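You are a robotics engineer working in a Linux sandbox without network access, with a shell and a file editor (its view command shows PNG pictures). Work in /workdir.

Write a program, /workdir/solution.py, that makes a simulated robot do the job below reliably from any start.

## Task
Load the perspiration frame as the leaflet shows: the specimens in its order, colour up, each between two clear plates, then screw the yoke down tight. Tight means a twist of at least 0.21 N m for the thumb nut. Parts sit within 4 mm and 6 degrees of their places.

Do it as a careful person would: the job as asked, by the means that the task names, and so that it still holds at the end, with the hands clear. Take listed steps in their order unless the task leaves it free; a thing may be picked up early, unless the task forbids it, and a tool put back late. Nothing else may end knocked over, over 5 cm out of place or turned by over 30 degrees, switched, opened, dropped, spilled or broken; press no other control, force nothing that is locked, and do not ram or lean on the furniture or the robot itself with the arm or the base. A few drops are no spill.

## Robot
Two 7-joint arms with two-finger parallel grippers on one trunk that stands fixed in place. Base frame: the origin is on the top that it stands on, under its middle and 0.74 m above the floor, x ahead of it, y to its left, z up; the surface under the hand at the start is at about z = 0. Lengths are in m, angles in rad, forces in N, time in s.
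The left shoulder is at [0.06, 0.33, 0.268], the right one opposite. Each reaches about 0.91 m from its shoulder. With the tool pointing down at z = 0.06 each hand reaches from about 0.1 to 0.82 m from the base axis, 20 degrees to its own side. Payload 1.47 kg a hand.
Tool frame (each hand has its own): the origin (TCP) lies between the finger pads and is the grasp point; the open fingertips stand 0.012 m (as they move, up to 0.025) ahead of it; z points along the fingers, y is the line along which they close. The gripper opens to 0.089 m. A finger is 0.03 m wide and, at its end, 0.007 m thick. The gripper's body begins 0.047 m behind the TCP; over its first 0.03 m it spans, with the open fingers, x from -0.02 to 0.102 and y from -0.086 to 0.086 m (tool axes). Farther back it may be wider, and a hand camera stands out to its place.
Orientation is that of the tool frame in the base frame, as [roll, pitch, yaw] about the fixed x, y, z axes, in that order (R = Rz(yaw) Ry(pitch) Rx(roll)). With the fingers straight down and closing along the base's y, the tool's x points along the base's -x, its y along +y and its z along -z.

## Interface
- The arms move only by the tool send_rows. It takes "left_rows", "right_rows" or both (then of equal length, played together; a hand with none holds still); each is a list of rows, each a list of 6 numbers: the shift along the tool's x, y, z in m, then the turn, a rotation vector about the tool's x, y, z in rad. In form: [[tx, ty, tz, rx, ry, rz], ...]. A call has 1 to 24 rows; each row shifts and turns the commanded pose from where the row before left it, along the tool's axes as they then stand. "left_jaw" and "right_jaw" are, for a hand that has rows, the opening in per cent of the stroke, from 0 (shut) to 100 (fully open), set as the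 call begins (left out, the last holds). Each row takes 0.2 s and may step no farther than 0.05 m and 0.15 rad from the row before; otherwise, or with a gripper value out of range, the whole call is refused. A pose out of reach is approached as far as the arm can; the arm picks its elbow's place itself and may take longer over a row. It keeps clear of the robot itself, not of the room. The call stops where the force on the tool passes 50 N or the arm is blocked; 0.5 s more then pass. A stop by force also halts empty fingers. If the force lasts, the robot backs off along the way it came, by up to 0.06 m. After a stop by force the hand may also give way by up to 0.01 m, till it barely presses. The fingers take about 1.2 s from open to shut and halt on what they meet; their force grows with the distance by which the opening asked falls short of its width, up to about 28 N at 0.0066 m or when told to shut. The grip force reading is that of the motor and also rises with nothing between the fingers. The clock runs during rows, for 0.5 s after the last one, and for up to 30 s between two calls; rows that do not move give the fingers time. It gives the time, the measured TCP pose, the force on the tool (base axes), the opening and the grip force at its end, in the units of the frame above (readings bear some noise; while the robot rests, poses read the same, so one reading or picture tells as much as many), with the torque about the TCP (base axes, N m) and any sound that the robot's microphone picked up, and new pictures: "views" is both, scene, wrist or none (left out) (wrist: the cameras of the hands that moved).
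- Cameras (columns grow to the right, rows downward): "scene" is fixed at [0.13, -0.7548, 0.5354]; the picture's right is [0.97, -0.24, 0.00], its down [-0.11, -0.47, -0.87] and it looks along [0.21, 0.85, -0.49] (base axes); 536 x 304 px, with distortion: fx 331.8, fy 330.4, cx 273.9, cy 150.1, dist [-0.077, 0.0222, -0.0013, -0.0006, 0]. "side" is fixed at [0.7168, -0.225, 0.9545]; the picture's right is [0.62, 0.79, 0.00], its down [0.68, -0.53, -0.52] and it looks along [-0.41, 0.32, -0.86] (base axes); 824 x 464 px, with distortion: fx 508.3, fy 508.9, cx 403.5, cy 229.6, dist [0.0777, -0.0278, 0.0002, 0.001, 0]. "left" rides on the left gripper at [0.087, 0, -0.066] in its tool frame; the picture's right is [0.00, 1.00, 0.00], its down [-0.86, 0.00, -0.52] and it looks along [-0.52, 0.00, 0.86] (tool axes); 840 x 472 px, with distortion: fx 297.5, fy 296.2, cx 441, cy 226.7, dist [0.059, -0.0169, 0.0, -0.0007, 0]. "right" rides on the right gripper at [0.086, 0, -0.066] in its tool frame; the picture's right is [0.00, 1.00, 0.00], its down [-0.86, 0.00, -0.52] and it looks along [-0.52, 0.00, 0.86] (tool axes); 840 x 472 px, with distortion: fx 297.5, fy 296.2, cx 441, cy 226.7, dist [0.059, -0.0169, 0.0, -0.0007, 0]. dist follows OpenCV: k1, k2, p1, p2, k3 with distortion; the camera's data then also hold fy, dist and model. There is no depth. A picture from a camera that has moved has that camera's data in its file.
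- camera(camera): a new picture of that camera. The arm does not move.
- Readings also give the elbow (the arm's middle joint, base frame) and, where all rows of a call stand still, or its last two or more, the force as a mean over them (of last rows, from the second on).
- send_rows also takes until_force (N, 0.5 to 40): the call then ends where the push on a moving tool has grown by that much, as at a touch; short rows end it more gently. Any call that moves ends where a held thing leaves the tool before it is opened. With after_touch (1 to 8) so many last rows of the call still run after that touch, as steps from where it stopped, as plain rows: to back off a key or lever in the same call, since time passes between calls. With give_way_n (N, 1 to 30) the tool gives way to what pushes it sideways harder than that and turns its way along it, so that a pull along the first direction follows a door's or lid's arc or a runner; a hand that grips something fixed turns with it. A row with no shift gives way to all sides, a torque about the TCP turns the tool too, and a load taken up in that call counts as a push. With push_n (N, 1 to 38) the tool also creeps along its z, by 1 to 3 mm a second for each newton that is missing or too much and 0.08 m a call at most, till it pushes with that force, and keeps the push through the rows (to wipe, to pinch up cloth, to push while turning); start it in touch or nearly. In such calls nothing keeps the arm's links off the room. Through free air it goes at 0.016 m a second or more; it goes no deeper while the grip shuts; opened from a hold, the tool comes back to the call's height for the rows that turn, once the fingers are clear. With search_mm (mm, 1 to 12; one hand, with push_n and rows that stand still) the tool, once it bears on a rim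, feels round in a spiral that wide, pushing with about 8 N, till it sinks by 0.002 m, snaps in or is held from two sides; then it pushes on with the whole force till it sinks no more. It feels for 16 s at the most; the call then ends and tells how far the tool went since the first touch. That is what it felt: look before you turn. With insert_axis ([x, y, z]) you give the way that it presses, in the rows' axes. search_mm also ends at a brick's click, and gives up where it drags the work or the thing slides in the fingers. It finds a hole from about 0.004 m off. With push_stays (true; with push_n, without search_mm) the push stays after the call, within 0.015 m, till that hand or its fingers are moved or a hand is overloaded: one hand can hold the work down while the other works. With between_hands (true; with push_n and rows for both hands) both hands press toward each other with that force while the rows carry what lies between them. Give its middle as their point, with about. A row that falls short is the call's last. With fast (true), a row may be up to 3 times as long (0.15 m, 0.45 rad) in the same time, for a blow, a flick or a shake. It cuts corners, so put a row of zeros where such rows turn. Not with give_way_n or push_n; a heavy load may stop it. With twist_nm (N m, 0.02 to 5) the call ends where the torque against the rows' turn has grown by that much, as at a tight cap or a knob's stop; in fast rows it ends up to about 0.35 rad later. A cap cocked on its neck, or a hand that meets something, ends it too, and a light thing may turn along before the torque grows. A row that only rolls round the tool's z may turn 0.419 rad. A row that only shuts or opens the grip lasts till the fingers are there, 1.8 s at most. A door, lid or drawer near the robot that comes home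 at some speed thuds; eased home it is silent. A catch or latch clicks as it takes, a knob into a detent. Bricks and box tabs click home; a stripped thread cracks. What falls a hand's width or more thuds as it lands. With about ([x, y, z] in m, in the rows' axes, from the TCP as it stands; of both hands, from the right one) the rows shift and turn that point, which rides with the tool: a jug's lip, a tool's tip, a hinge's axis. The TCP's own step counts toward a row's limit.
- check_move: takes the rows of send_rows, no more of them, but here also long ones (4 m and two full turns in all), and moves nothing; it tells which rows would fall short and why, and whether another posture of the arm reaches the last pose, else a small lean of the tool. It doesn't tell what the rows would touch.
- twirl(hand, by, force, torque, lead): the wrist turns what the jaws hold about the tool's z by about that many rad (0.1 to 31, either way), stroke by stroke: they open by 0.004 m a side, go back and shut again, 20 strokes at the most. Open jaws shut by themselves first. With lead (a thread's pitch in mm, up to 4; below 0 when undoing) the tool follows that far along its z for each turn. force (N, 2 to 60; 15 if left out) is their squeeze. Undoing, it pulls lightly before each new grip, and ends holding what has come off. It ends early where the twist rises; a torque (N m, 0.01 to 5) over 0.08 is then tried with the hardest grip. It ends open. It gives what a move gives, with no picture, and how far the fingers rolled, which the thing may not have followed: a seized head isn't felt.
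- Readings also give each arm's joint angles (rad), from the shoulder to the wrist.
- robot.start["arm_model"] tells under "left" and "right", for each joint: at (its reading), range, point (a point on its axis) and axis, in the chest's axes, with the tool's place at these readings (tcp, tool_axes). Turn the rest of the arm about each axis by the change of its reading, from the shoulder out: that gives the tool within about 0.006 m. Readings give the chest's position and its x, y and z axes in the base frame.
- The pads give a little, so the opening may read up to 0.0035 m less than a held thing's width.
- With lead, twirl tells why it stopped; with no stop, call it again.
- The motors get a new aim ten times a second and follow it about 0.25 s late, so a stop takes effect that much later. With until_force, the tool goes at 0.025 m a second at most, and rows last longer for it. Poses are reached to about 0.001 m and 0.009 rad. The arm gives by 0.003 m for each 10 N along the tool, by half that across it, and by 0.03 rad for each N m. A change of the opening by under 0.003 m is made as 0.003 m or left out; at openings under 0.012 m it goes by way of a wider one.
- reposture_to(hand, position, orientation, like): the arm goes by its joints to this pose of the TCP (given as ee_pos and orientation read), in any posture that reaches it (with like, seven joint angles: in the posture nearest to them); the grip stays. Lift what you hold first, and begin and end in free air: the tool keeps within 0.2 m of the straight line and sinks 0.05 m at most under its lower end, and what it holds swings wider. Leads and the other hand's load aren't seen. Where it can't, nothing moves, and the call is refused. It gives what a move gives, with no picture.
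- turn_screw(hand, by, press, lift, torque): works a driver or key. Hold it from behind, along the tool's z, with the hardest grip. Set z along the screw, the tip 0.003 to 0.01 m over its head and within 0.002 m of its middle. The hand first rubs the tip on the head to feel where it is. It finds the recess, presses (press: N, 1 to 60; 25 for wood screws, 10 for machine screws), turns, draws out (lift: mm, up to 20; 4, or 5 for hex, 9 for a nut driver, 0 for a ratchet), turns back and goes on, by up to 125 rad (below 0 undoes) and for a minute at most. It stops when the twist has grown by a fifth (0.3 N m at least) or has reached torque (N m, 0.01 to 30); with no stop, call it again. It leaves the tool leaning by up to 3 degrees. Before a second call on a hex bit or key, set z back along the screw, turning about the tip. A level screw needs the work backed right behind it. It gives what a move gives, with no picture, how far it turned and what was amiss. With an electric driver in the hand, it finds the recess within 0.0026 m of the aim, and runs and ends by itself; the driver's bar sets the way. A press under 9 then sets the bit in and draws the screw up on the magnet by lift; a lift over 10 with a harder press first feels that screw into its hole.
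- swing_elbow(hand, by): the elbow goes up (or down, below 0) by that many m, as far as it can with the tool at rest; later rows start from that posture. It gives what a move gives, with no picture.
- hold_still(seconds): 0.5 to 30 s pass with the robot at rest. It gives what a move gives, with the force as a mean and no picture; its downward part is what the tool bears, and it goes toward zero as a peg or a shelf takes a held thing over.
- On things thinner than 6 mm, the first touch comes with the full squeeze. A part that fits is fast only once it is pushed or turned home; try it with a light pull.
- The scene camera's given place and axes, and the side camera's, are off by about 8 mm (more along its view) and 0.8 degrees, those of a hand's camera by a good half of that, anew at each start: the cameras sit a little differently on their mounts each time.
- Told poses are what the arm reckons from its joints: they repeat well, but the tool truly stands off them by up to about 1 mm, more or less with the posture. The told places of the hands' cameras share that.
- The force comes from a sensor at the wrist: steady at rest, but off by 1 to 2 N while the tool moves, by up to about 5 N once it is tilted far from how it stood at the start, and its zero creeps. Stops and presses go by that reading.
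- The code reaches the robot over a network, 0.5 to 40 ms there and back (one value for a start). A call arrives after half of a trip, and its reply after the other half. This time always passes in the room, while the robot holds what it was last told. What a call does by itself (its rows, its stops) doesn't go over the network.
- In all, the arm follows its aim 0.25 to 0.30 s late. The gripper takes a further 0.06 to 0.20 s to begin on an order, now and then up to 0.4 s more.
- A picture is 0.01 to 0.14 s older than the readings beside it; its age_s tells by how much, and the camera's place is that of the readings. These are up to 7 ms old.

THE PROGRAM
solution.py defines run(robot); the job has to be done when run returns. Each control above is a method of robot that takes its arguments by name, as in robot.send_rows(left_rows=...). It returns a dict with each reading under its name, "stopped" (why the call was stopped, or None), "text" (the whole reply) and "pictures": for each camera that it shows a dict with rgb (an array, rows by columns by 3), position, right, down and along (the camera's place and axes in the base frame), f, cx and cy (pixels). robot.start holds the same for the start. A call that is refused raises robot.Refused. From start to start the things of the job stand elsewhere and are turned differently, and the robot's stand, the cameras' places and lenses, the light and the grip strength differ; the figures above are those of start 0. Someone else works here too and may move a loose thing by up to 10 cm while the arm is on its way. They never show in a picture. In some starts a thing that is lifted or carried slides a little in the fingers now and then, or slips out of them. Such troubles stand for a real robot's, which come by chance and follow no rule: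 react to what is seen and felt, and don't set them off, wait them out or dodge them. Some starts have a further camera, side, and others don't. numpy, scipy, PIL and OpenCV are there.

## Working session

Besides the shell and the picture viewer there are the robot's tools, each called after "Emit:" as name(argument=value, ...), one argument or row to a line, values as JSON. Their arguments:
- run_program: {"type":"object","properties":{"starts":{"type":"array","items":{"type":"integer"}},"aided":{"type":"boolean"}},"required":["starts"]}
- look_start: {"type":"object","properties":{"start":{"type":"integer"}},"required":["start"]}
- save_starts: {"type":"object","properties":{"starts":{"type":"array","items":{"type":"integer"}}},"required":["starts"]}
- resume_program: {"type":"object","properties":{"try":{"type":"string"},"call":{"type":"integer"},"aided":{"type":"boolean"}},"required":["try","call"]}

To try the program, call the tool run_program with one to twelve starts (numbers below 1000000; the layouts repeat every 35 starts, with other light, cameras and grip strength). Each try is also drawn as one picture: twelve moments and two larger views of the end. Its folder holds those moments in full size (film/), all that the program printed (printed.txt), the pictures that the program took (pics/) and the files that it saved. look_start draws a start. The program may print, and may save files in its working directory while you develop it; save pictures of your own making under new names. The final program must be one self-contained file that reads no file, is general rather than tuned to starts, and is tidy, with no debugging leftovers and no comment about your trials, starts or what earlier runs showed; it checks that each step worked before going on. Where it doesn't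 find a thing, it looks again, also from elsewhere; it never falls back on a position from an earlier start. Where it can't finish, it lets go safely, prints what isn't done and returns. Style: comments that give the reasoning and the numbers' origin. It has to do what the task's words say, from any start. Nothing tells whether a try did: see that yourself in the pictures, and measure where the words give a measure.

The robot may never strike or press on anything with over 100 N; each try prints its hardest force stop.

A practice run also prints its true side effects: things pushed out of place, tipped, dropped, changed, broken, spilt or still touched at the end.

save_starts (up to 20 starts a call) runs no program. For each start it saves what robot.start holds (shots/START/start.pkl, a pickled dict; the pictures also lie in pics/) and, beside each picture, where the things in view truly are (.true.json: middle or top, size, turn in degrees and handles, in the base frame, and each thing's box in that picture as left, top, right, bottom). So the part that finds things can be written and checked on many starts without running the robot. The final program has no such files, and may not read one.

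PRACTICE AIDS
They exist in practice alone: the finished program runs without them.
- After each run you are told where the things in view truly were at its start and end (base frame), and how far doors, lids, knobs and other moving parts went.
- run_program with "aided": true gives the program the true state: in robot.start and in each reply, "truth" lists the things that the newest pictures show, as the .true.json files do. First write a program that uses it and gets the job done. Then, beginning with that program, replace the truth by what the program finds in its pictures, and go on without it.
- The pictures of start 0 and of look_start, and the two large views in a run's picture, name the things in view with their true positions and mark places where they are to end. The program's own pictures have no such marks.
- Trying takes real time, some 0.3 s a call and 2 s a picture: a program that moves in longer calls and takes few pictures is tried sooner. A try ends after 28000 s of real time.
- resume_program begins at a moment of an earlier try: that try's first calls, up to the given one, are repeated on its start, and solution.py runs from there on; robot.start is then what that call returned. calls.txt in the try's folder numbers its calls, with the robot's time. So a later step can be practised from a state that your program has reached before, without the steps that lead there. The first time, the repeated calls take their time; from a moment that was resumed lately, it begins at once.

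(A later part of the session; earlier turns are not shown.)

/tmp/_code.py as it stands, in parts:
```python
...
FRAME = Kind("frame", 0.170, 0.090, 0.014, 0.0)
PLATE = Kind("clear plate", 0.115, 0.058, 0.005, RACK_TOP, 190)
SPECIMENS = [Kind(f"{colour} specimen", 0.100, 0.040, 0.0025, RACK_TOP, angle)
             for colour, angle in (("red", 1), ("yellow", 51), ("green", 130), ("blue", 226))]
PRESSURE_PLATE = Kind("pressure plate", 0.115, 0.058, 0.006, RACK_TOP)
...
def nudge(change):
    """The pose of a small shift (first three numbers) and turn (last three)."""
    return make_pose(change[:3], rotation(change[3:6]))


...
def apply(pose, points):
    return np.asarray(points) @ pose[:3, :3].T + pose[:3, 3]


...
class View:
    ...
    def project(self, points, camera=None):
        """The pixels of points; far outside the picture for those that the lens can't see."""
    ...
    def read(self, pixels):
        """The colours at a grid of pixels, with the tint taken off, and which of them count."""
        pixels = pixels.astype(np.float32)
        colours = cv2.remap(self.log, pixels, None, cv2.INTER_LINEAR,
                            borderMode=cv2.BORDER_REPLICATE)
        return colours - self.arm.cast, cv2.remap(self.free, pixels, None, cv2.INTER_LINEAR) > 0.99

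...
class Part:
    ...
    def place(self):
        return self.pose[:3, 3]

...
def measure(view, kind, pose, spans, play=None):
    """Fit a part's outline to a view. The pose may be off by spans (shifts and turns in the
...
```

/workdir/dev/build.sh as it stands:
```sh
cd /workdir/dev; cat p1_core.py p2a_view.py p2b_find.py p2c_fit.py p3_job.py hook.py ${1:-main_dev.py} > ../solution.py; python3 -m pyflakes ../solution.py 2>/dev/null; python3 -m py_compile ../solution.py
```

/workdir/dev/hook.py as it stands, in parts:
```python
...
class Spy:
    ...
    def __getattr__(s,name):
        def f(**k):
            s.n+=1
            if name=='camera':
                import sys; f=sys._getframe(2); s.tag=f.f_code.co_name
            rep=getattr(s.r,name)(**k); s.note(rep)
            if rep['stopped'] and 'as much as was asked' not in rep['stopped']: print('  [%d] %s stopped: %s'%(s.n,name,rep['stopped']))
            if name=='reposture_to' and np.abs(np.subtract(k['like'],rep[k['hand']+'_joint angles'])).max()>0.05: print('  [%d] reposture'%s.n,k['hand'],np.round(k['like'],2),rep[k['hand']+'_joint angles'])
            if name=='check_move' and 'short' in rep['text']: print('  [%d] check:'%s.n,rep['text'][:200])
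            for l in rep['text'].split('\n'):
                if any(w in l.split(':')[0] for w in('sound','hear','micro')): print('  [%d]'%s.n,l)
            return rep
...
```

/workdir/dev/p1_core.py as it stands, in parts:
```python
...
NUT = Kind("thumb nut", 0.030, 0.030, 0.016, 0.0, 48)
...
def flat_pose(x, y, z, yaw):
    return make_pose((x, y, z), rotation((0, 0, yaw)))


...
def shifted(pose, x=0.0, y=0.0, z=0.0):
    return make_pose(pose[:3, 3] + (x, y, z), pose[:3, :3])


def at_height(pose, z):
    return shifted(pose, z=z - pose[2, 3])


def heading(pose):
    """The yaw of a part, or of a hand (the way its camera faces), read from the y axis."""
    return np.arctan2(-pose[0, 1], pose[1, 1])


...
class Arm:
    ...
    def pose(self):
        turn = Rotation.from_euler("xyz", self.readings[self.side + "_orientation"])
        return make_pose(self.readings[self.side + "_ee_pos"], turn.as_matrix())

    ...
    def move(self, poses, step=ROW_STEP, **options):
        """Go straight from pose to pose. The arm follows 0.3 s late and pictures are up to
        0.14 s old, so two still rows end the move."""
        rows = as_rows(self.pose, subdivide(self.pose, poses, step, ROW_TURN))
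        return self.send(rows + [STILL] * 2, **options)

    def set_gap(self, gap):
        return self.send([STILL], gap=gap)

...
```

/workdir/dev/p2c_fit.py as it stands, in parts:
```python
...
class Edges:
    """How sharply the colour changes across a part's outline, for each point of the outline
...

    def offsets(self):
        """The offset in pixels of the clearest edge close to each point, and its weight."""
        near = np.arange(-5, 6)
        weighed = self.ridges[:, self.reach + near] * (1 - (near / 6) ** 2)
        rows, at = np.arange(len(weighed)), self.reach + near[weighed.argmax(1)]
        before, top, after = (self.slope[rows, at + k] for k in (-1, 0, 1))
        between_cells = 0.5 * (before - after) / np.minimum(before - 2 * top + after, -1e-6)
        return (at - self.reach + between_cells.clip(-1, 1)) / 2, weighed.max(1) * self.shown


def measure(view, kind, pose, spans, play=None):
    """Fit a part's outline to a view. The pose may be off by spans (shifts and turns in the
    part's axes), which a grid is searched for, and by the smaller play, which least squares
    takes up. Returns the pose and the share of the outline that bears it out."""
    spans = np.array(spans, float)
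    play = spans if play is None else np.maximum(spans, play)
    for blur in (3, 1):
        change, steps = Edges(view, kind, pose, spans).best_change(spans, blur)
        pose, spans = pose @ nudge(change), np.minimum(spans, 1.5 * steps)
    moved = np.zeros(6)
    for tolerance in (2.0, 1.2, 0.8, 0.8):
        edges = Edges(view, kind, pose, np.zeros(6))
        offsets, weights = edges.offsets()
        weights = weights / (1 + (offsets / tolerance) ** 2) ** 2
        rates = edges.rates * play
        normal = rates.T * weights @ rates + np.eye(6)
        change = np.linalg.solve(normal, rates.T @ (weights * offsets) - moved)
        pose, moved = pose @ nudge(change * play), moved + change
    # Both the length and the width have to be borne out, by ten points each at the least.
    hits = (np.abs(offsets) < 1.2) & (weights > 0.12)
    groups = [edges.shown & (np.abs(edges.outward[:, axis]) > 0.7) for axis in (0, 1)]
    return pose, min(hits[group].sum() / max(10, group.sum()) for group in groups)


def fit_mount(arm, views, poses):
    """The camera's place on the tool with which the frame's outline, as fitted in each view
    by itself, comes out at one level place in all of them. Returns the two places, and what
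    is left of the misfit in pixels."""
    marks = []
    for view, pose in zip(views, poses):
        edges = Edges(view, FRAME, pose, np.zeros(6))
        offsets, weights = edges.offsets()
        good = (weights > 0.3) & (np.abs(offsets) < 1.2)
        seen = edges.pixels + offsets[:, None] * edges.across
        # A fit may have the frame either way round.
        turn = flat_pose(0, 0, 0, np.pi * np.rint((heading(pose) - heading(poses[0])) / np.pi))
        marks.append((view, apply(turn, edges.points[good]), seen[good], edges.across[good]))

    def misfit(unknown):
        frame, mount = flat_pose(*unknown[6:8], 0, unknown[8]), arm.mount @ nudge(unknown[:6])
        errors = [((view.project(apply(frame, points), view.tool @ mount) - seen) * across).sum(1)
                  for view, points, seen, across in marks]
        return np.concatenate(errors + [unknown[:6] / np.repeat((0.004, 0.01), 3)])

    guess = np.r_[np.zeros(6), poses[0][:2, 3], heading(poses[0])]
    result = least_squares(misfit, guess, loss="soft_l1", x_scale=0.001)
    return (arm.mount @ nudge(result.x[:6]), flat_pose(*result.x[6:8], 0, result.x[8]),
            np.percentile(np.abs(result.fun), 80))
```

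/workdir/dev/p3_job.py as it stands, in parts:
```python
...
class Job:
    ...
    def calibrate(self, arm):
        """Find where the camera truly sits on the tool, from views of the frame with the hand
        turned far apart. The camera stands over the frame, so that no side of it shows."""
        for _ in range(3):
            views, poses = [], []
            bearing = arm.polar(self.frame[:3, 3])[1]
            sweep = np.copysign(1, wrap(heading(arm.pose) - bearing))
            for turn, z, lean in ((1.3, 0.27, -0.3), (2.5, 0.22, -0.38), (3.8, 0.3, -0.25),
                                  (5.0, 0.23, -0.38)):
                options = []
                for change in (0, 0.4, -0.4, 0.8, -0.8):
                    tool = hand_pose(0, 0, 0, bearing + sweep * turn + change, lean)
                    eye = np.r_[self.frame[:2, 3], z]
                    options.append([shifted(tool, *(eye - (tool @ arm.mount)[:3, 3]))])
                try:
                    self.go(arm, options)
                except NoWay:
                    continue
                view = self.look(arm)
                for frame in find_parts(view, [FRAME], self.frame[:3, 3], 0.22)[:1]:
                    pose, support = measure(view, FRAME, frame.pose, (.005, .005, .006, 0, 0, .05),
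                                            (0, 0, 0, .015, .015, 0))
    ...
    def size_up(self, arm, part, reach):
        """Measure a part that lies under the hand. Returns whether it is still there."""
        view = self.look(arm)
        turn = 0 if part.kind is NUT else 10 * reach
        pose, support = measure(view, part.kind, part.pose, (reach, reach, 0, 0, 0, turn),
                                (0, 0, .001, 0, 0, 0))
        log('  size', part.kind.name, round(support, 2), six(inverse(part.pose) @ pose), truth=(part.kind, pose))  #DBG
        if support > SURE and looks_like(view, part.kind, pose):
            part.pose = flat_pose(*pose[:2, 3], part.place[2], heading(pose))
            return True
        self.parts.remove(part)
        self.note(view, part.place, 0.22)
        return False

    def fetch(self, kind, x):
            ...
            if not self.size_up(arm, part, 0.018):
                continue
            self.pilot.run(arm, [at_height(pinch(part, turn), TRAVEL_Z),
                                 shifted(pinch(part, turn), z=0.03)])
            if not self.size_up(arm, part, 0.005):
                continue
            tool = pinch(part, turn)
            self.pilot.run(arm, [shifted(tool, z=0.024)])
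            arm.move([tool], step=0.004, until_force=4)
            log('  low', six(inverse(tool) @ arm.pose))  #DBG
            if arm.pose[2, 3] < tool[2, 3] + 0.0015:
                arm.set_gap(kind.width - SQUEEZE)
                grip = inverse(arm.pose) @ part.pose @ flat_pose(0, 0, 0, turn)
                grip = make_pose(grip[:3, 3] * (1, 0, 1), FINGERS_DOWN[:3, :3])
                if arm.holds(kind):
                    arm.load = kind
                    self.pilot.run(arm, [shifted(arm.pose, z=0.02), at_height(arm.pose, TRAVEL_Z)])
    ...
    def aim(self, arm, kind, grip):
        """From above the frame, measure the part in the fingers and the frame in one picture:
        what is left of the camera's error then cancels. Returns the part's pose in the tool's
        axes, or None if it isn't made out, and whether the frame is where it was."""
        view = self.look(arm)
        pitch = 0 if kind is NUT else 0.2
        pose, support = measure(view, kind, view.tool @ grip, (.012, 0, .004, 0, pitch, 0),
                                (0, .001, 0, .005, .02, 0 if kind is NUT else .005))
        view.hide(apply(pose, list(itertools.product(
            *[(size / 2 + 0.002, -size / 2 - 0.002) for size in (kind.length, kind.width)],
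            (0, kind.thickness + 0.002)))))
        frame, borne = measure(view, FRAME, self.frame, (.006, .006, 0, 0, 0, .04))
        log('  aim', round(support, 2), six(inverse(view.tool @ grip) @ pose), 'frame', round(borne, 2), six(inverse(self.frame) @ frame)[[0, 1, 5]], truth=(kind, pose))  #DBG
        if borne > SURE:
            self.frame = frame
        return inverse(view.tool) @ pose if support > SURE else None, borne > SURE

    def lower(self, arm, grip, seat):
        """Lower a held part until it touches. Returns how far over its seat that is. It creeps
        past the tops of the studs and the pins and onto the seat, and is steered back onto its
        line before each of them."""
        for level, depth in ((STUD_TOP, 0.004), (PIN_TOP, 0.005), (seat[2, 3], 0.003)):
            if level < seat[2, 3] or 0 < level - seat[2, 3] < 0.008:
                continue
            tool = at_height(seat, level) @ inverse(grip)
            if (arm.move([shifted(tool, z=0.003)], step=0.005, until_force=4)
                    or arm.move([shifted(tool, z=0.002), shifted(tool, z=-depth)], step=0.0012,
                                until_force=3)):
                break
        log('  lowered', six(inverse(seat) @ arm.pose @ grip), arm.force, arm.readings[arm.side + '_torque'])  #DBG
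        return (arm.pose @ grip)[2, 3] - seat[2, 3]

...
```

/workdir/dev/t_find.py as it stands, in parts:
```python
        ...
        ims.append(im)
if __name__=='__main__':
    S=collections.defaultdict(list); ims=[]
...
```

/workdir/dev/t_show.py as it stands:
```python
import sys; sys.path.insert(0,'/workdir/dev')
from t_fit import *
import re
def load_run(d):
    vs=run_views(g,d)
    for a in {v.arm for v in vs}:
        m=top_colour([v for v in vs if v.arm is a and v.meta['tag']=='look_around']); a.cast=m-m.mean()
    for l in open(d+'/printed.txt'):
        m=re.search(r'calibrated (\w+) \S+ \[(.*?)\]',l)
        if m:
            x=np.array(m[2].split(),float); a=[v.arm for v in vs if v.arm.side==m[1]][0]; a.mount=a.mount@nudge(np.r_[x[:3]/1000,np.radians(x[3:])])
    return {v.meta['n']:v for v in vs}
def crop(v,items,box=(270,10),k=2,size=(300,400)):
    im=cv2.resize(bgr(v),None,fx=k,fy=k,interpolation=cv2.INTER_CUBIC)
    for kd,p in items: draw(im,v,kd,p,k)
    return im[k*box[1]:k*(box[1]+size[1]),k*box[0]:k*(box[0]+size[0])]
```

View /workdir/view/a.png

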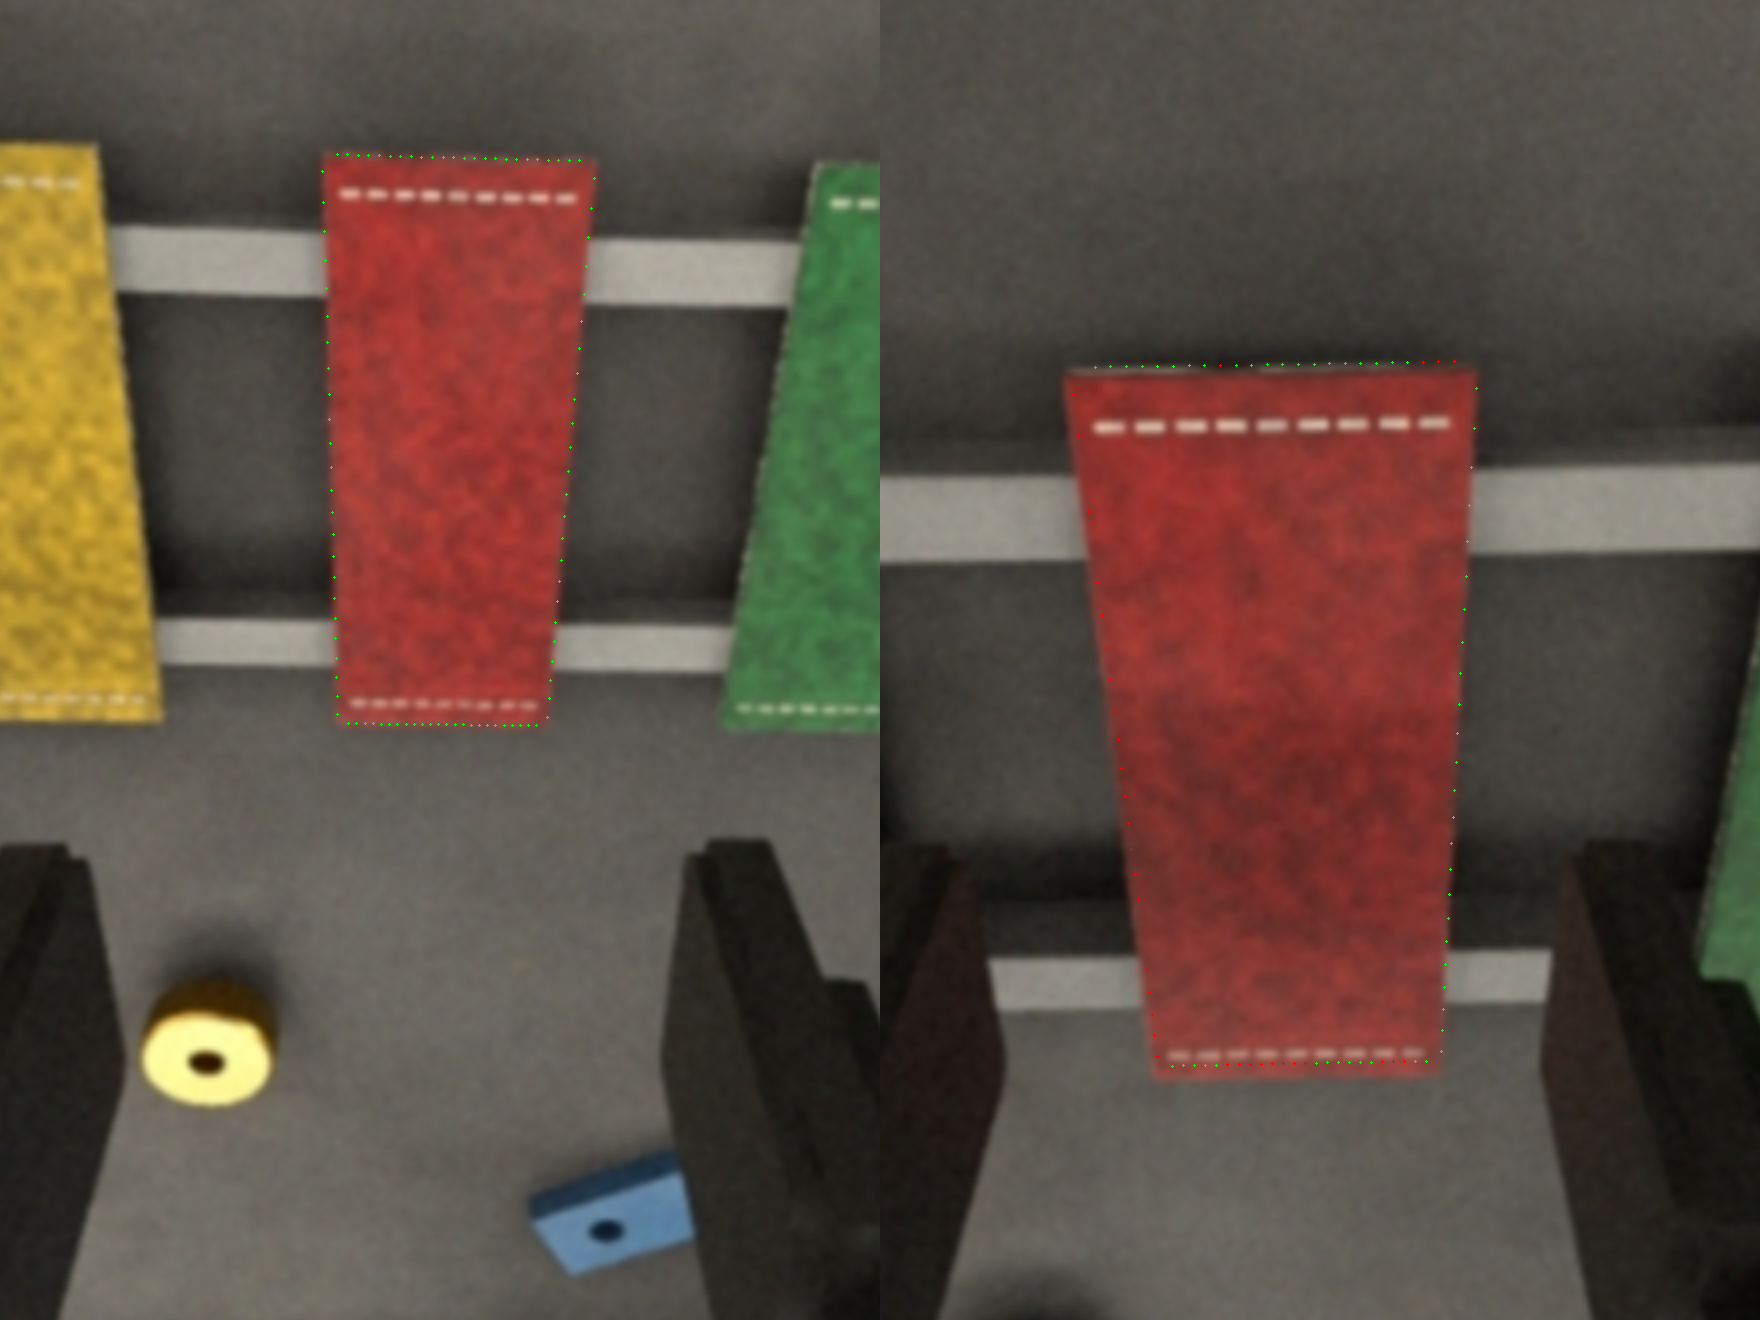

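```bash
cd /workdir; sed -n '66,74p' runs/010_start0/calls.txt; python3 - <<'E'
s=open('dev/p2c_fit.py').read()
s=s.replace('''    def offsets(self):
        """The offset in pixels of the clearest edge close to each point, and its weight."""
        near = np.arange(-5, 6)
        weighed = self.ridges[:, self.reach + near] * (1 - (near / 6) ** 2)
''','''    def offsets(self, within=2.5):
        """The offset in pixels of the clearest edge close to each point, and its weight."""
        near = np.arange(-int(2 * within), int(2 * within) + 1)
        weighed = self.ridges[:, self.reach + near] * (1 - (near / (2 * within + 1)) ** 2)
''')
s=s.replace('''    for tolerance in (2.0, 1.2, 0.8, 0.8):
        edges = Edges(view, kind, pose, np.zeros(6))
        offsets, weights = edges.offsets()
''','''    for tolerance in (4.0, 2.5, 1.5, 1.0, 0.8):
        edges = Edges(view, kind, pose, np.zeros(6))
        offsets, weights = edges.offsets(tolerance + 1.5)
''')
s=s.replace('''        return np.concatenate(errors + [unknown[:6] / np.repeat((0.004, 0.01), 3)])
''','''        # The mount is off by some 4 mm and 0.4 degrees. The two dozen points of a side share
        # the arm's own error of half a pixel, so against that each is worth only 2.5 pixels.
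        return np.concatenate(errors + [2.5 * unknown[:6] / np.repeat((0.004, 0.007), 3)])
''').replace('loss="soft_l1", ','')
open('dev/p2c_fit.py','w').write(s)
s=open('dev/p3_job.py').read()
s=s.replace('''(reach, reach, 0, 0, 0, turn),
                                (0, 0, .001, 0, 0, 0))''','''(reach, reach, 0.7 * reach, 0, 0, turn),
                                (0, 0, 0, .02, .02, 0))''')
s=s.replace('''            part.pose = flat_pose(*pose[:2, 3], part.place[2], heading(pose))
''','''            level = part.kind.rest if pose[2, 3] > part.kind.rest / 2 else 0.0
            part.pose = flat_pose(*pose[:2, 3], level, heading(pose))
''')
s=s.replace("(0, .001, 0, .005, .02, 0 if kind is NUT else .005))","(0, .002, 0, .01, .02, 0 if kind is NUT else .02))")
s=s.replace("arm.move([tool], step=0.004, until_force=4)","arm.feel_down(tool, 0.004)")
s=s.replace('''            if (arm.move([shifted(tool, z=0.003)], step=0.005, until_force=4)
                    or arm.move([shifted(tool, z=0.002), shifted(tool, z=-depth)], step=0.0012,
                                until_force=3)):
                break
''','''            if (arm.feel_down(shifted(tool, z=0.004), 0.004)
                    or arm.feel_down(shifted(tool, z=-depth), 0.0012)):
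                break
''')
s=s.replace('''            for turn, z, lean in ((1.3, 0.27, -0.3), (2.5, 0.22, -0.38), (3.8, 0.3, -0.25),
                                  (5.0, 0.23, -0.38)):
''','''            for turn, z, lean, back in ((1.3, 0.27, -0.3, 0), (2.5, 0.21, -0.38, 0),
                                        (3.8, 0.21, 0, 0.07), (5.0, 0.25, -0.2, 0.03)):
''').replace('''                    eye = np.r_[self.frame[:2, 3], z]
''','''                    eye = np.r_[self.frame[:2, 3] + back * tool[:2, 0], z]
''')
open('dev/p3_job.py','w').write(s)
s=open('dev/p1_core.py').read()
s=s.replace('''    def set_gap(self''','''    def feel_down(self, goal, step):
        """Go down to a pose, or until something is touched; returns whether it was. The force
        reads up to 2 N off in motion, so a touch counts when a second try gets no farther."""
        for _ in range(5):
            before = self.pose[2, 3]
            line = [at_height(goal, max(before - 0.0005, goal[2, 3])), goal]
            if not self.move(line, step=step, until_force=3.5):
                return False
            if self.pose[2, 3] > before - 0.0006:
                break
        return True

    def set_gap(self''')
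open('dev/p1_core.py','w').write(s)
s=open('dev/hook.py').read()
s=s.replace("            if name=='reposture_to' and","            elif rep['stopped']: h='left' if 'left_rows' in k else 'right'; print('  [%d] touch z=%.1f'%(s.n,1000*rep[h+'_ee_pos'][2]),rep[h+'_ft_force'],rep[h+'_torque'],rep['stopped'][:22])\n            if name=='reposture_to' and")
open('dev/hook.py','w').write(s)
E
sh dev/build.sh
```

```text
66 116.3 s camera
67 117.9 s send_rows
68 117.9 s camera
69 119.1 s send_rows
70 121.1 s send_rows
71 121.9 s send_rows
72 123.4 s send_rows
73 125.7 s check_move
74 128.2 s send_rows
```

Emit:
run_program(
  starts=[0],
  aided=true,
)

```text
start 0: the program crashed; ended at 219 s after 125 calls; force stops 0; side effects: pf red is still touched; picture: runs/011_start0/film.png
truly, at the start (base frame, m): frame base middle [0.297, 0.099, 0.045], turned -125.0 degrees; acrylic plate middle [0.26, 0.269, 0.015], turned 20.0 degrees; webbing specimen middle [0.263, -0.204, 0.013], turned -1.0 degrees; acrylic plate middle [0.228, 0.354, 0.015], turned 20.0 degrees; webbing specimen middle [0.266, -0.058, 0.013], turned -1.0 degrees; acrylic plate middle [0.197, 0.438, 0.015], turned 20.0 degrees; webbing specimen middle [0.262, -0.277, 0.013], turned -1.0 degrees; acrylic plate middle [0.459, 0.398, 0.015], turned 13.0 degrees; webbing specimen middle [0.265, -0.131, 0.013], turned -1.0 degrees; acrylic plate middle [0.438, 0.485, 0.015], turned 13.0 degrees; pressure plate middle [0.479, 0.31, 0.023], turned 13.0 degrees; yoke bar middle [0.449, -0.105, 0.004], turned -62.0 degrees; thumb nut middle [0.404, -0.258, 0.008], turned 9.0 degrees; thumb nut middle [0.443, 0.128, 0.008], turned -60.0 degrees; plate rest middle [0.459, 0.398, 0.006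], turned -77.0 degrees; plate rest middle [0.264, -0.168, 0.006], turned -91.0 degrees
truly, at the end (base frame, m): frame base middle [0.297, 0.099, 0.045], turned -125.0 degrees; acrylic plate middle [0.298, 0.099, 0.017], turned 55.0 degrees; webbing specimen middle [0.297, 0.098, 0.101], turned 55.0 degrees; acrylic plate middle [0.228, 0.354, 0.015], turned 20.0 degrees; webbing specimen middle [0.266, -0.058, 0.013], turned -1.0 degrees; acrylic plate middle [0.197, 0.438, 0.015], turned 20.0 degrees; webbing specimen middle [0.262, -0.277, 0.013], turned -1.0 degrees; acrylic plate middle [0.459, 0.398, 0.015], turned 13.0 degrees; webbing specimen middle [0.265, -0.131, 0.013], turned -1.0 degrees; acrylic plate middle [0.438, 0.485, 0.015], turned 13.0 degrees; pressure plate middle [0.479, 0.31, 0.023], turned 13.0 degrees; yoke bar middle [0.449, -0.105, 0.004], turned -62.0 degrees; thumb nut middle [0.404, -0.258, 0.008], turned 9.0 degrees; thumb nut middle [0.443, 0.128, 0.008], turned -60.0 degrees; plate rest middle [0.228, 0.354, 0.006], turned -70.0 degrees; plate rest middle [0.264, -0.168, 0.006], turned -91.0 degrees
1.1 -0.3] foot 0.0 yaw 0.1 tilt 0
[59] LAY red specimen
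[62]   size red specimen 0.98 [-5.2  5.4  3.2  0.1  0.2 -1.2] | true [-1.4 -0.3] foot -3.2 yaw 0.2 tilt 0
[64]   size red specimen 1.0 [ 0.1 -0.1  2.5  0.1  0.  -0. ] | true [-1.5 -0.2] foot -2.5 yaw 0.2 tilt 0
[66]   low [ 0.1  0.8  0.3 -0.1  0.2 -0.3]
[71]   aim 1.0 [ 0.6  0.5  1.9 -0.2 -0.6  0. ] frame 0.93 [-0.4  0.3 -0. ] | true [0.3 0.1] foot -1.9 yaw 0.3 tilt 0
  [78] touch z=43.4 [-0.2, -0.4, 0.6] [0.03, -0.01, 0.02] stopped in row 4 (righ
  [79] touch z=43.6 [-0.3, -0.3, 0.9] [-0.02, 0.02, 0.02] stopped in row 4 (righ
[79]   lowered [-0.2  0.4  3.5  0.1  0.4 -0.1] [-0.3 -0.3  0.9] [-0.02, 0.02, 0.02]
[83]   aim 1.0 [-0.1 -0.   0.1 -0.2  0.1 -0. ] frame 0.96 [ 0.3  0.1 -0.3] | true [ 0.2 -0.2] foot -1.7 yaw -0.2 tilt 0
  [90] touch z=43.2 [-0.3, -0.1, 0.7] [0.02, -0.03, 0.01] stopped in row 5 (righ
  [91] touch z=43.5 [-0.5, -0.3, 0.9] [0.03, -0.02, 0.01] stopped in row 4 (righ
[91]   lowered [-0.3 -0.   3.6  0.1 -0.1 -0.2] [-0.5 -0.3  0.9] [0.03, -0.02, 0.01]
[95]   aim 1.0 [-0.   0.   0.1 -0.1  0.  -0. ] frame 0.96 [-0.3 -0.  -0.1] | true [ 0.2 -0.9] foot -2.8 yaw -0.3 tilt 1
  [102] touch z=43.5 [-0.3, -0.4, 1.1] [0.06, -0.02, 0.01] stopped in row 4 (righ
[102]   lowered [-0.3  0.1  3.6  0.   0.2 -0.1] [-0.3 -0.4  1.1] [0.06, -0.02, 0.01]
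[106]   aim 1.0 [ 0.1  0.  -0.2 -0.1 -0.1 -0.1] frame 0.96 [ 0.4 -0.1  0. ] | true [ 0.4 -0.1] foot -1.8 yaw 0.3 tilt 0
  [113] touch z=43.7 [-0.2, -0.2, 0.7] [0.03, 0.0, 0.02] stopped in row 4 (righ
[113]   lowered [-0.  -0.4  3.7 -0.2  0.2  0.1] [-0.2 -0.2  0.7] [0.03, 0.0, 0.02]
[117]   aim 1.0 [-0.1 -0.   0.2 -0.1  0.1  0. ] frame 0.96 [ 0.1 -0.3  0.2] | true [ 0.8 -0.8] foot -2.3 yaw -0.2 tilt 1
  [124] touch z=43.9 [-0.2, -0.2, 0.7] [0.03, -0.03, 0.01] stopped in row 4 (righ
[124]   lowered [-0.2  0.5  4.   0.2 -0.2  0.5] [-0.2 -0.2  0.7] [0.03, -0.03, 0.01]
real 147.79076385498047
Traceback (most recent call last):
  File "solution.py", line 1372, in run
    for k in order: job.lay(PLATE,0.005); job.lay(k,0.0025)
                                          ~~~~~~~^^^^^^^^^^
  File "solution.py", line 1319, in lay
    raise Trouble(f"the {kind.name} doesn't go into the frame")
<run_path>.Trouble: the red specimen doesn't go into the frame
```

```bash
cd /workdir; head -20 runs/011_start0/printed.txt | cut -c1-170; cat > dev/t_bundle.py <<'E'
import sys; sys.path.insert(0,'/workdir/dev')
from t_show import *
def bundle(obs,objs,arm,freebias=True,pri=0.003):
    # obs: (view,objindex); objs: (kind,pose)
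    M=[]
    for v,i in obs:
        k,p=objs[i]; p2,q=measure(v,k,p,(.004,.004,.004,0,0,.03*(k is not NUT)),(0,0,0,.02,.02,0))
        if q<0.6: continue
        e=Edges(v,k,p2,np.zeros(6)); o,w=e.offsets(); gd=(w>0.3)&(np.abs(o)<1.2)
        M.append((v,i,e.points[gd],e.outward[gd],(e.pixels+o[:,None]*e.across)[gd],e.across[gd]))
    n=len(objs); views=list({id(m[0]):m[0] for m in M}.values()); vi={id(v):j for j,v in enumerate(views)}
    def res(x):
        r=[]; mount=arm.mount@nudge(x[:6]); nz=x[6+7*n:].reshape(-1,6)
        for v,i,P,N,S,A in M:
            y=x[6+7*i:13+7*i]; k,p=objs[i]
            Q=P+N*(np.abs(N[:,:1])*y[3]+np.abs(N[:,1:2])*y[4])/2+(P[:,2:]>0)*np.array([0,0,y[5]])
            r.append(((v.project(apply(p@flat_pose(y[0],y[1],0,y[2]),Q),v.tool@nudge(nz[vi[id(v)]])@mount)-S)*A).sum(1)/1.0+y[6]*1000)
        r.append(x[:6]/np.repeat((.004,.007),3)); r.append((nz/np.repeat((.0004,.003),3)).ravel())
        for i in range(n): y=x[6+7*i:13+7*i]; r.append([y[3]/pri,y[4]/pri,y[5]/(0.0002 if objs[i][0] is not PRESSURE_PLATE else .01),y[6]/(.001 if freebias else 1e-6)])
        return np.concatenate(r)
    R=least_squares(res,np.zeros(6+7*n+6*len(views)),x_scale=1e-3); x=R.x; sd=np.sqrt(np.diag(np.linalg.inv(R.jac.T@R.jac)))
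    print('mount',x[:6]*1000,'+-',sd[:6]*1000,'rms',np.sqrt(np.mean(R.fun**2)))
    for i,(k,p) in enumerate(objs): y=x[6+7*i:13+7*i]*1000; print(k.name,sum(m[1]==i for m in M),'xy',y[:2],'dL dW dz bias',y[3:],'+-',sd[9+7*i:13+7*i]*1000)
if __name__=='__main__':
    A=load_run('runs/011_start0'); B=load_run('runs/010_start0'); arm=A[62].arm
    for v in B.values():
        if v.arm.side=='right': v.arm=arm
    objs=[(FRAME,flat_pose(.297,.099,0,np.radians(55))),(SPECIMENS[0],flat_pose(.263,-.204,.012,-.017)),(PLATE,flat_pose(.26,.269,.012,np.radians(20))),(SPECIMENS[2],flat_pose(.265,-.131,.012,-.017)),(SPECIMENS[1],flat_pose(.262,-.277,.012,-.017))]
    obs=[(v,0) for D in(A,B) for v in D.values() if v.meta['tag'] in('calibrate','lay')]
    obs+=[(v,j) for v in(A[62],A[64],B[61],B[63],B[66],B[68]) for j in(1,3,4)]+[(v,2) for D in(A,B) for n,v in D.items() if v.meta['tag']=='size_up' and n<50]
    bundle(obs,objs,arm); bundle(obs,objs,arm,pri=1e-5)
E
python3 dev/t_bundle.py
```

```text
[18] survey [0.57 0.02] [] True
[24]   read [[0.115, 0.0, 0.0, 0.0], [0.007, 0.0, 0.0, 0.084], [0.002, 0.119, 0.0, 0.0], [0.004, 0.002, 0.072, 0.0]]
[24] ['red specimen', 'blue specimen', 'yellow specimen', 'green specimen']
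[24] LAY clear plate
[27]   calib 0.9791666666666666 [294.1  92.1   0.   -0.4   0.1  54.8]
[30]   calib 0.8958333333333334 [292.3  94.3   0.9  -0.2  -0.2  54.9]
[36]   calib 0.9583333333333334 [301.5 103.6   0.3  -0.   -0.5  54.8]
[36] calibrated right 0.46810822048616074 [5.1 1.7 0.9 0.  0.3 0.2] [297.4  98.4   0.    0.    0.   54.7]
[39]   size clear plate 0.94 [-10.8  -1.3  -0.2   0.3   0.3  -2.1] | true [ 0.4 -0.5] foot 0.2 yaw -0.4 tilt 0
[41]   size clear plate 0.85 [ 0.1 -0.5  1.2  0.2 -0.2 -0.1] | true [ 0.4 -0. ] foot -1.2 yaw -0.3 tilt 0
[43]   low [-0.5 -0.1  0.  -0.1  0.  -0.1]
[48]   aim 0.9 [-0.6  0.6  1.4 -0.3 -0.5  0.1] frame 1.0 [ 0.6 -0.2  0.2] | true [ 1.1 -0.9] foot -2.1 yaw -0.5 tilt 0
  [55] touch z=36.0 [-0.1, -0.3, 0.3] [0.03, 0.0, 0.02] stopped in row 4 (righ
  [56] touch z=35.7 [-0.1, -0.2, 0.4] [0.0, 0.01, 0.01] stopped in row 4 (righ
[56]   lowered [ 0.3  0.4  2.2 -0.2 -0.3  0.1] [-0.1 -0.2  0.4] [0.0, 0.01, 0.01]
[59]   laid | true [ 1.1 -0.3] foot 0.0 yaw 0.1 tilt 0
[59] LAY red specimen
[62]   size red specimen 0.98 [-5.2  5.4  3.2  0.1  0.2 -1.2] | true [-1.4 -0.3] foot -3.2 yaw 0.2 tilt 0
[64]   size red specimen 1.0 [ 0.1 -0.1  2.5  0.1  0.  -0. ] | true [-1.5 -0.2] foot -2.5 yaw 0.2 tilt 0
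[66]   low [ 0.1  0.8  0.3 -0.1  0.2 -0.3]
mount [-0.6   0.19  2.15  2.02  0.41  8.54] +- [0.49 0.29 0.54 1.32 2.96 4.78] rms 0.411174114983887
frame 10 xy [-0.37 -0.61] dL dW dz bias [-1.4  -1.35 -0.01  0.03] +- [0.78 0.64 0.2  0.38]
red specimen 6 xy [0.36 0.37] dL dW dz bias [-0.41 -0.47  0.23  0.46] +- [0.43 0.27 0.15 0.22]
clear plate 4 xy [-0.9  0.5] dL dW dz bias [-0.05  0.26 -0.03 -0.66] +- [0.81 0.55 0.2  0.38]
green specimen 6 xy [0.32 0.6 ] dL dW dz bias [ 0.54  1.2  -0.27 -0.59] +- [0.46 0.32 0.17 0.25]
yellow specimen 6 xy [-0.51 -0.02] dL dW dz bias [-2.2  -2.08 -0.12  1.37] +- [0.46 0.32 0.17 0.25]
mount [-0.57  0.19  1.71  2.15  0.6   7.34] +- [0.49 0.25 0.22 1.13 2.95 4.77] rms 0.4526938269515921
frame 10 xy [-0.35 -0.6 ] dL dW dz bias [ 0.   -0.    0.02 -0.77] +- [0.01 0.01 0.18 0.09]
red specimen 6 xy [0.33 0.52] dL dW dz bias [ 0.   -0.    0.18  0.28] +- [0.01 0.01 0.13 0.08]
clear plate 4 xy [-0.96  0.45] dL dW dz bias [-0.    0.   -0.08 -0.35] +- [0.01 0.01 0.18 0.13]
green specimen 6 xy [0.16 0.86] dL dW dz bias [-0.    0.   -0.02  0.19] +- [0.01 0.01 0.16 0.11]
yellow specimen 6 xy [-0.34 -0.15] dL dW dz bias [-0.   -0.   -0.27 -0.15] +- [0.01 0.01 0.15 0.1 ]
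```

```bash
cd /workdir; wc -l dev/*.py; cat dev/build.sh
```

```text
   17 dev/ex1.py
   23 dev/ex2.py
   24 dev/ex3.py
   21 dev/ex4.py
   25 dev/ex5.py
   15 dev/ex6.py
   17 dev/ex7.py
   41 dev/geo.py
   28 dev/geo1.py
   15 dev/geo2.py
   15 dev/geo3.py
   42 dev/hook.py
   46 dev/lib0.py
    9 dev/main_dev.py
   21 dev/offline.py
  537 dev/p1_core.py
   62 dev/p2a_view.py
  232 dev/p2b_find.py
  139 dev/p2c_fit.py
  354 dev/p3_job.py
   31 dev/t_bundle.py
   37 dev/t_find.py
   20 dev/t_fit.py
   30 dev/t_fit2.py
   17 dev/t_leaf.py
   16 dev/t_show.py
 1834 total
cd /workdir/dev; cat p1_core.py p2a_view.py p2b_find.py p2c_fit.py p3_job.py hook.py ${1:-main_dev.py} > ../solution.py; python3 -m pyflakes ../solution.py 2>/dev/null; python3 -m py_compile ../solution.py
```

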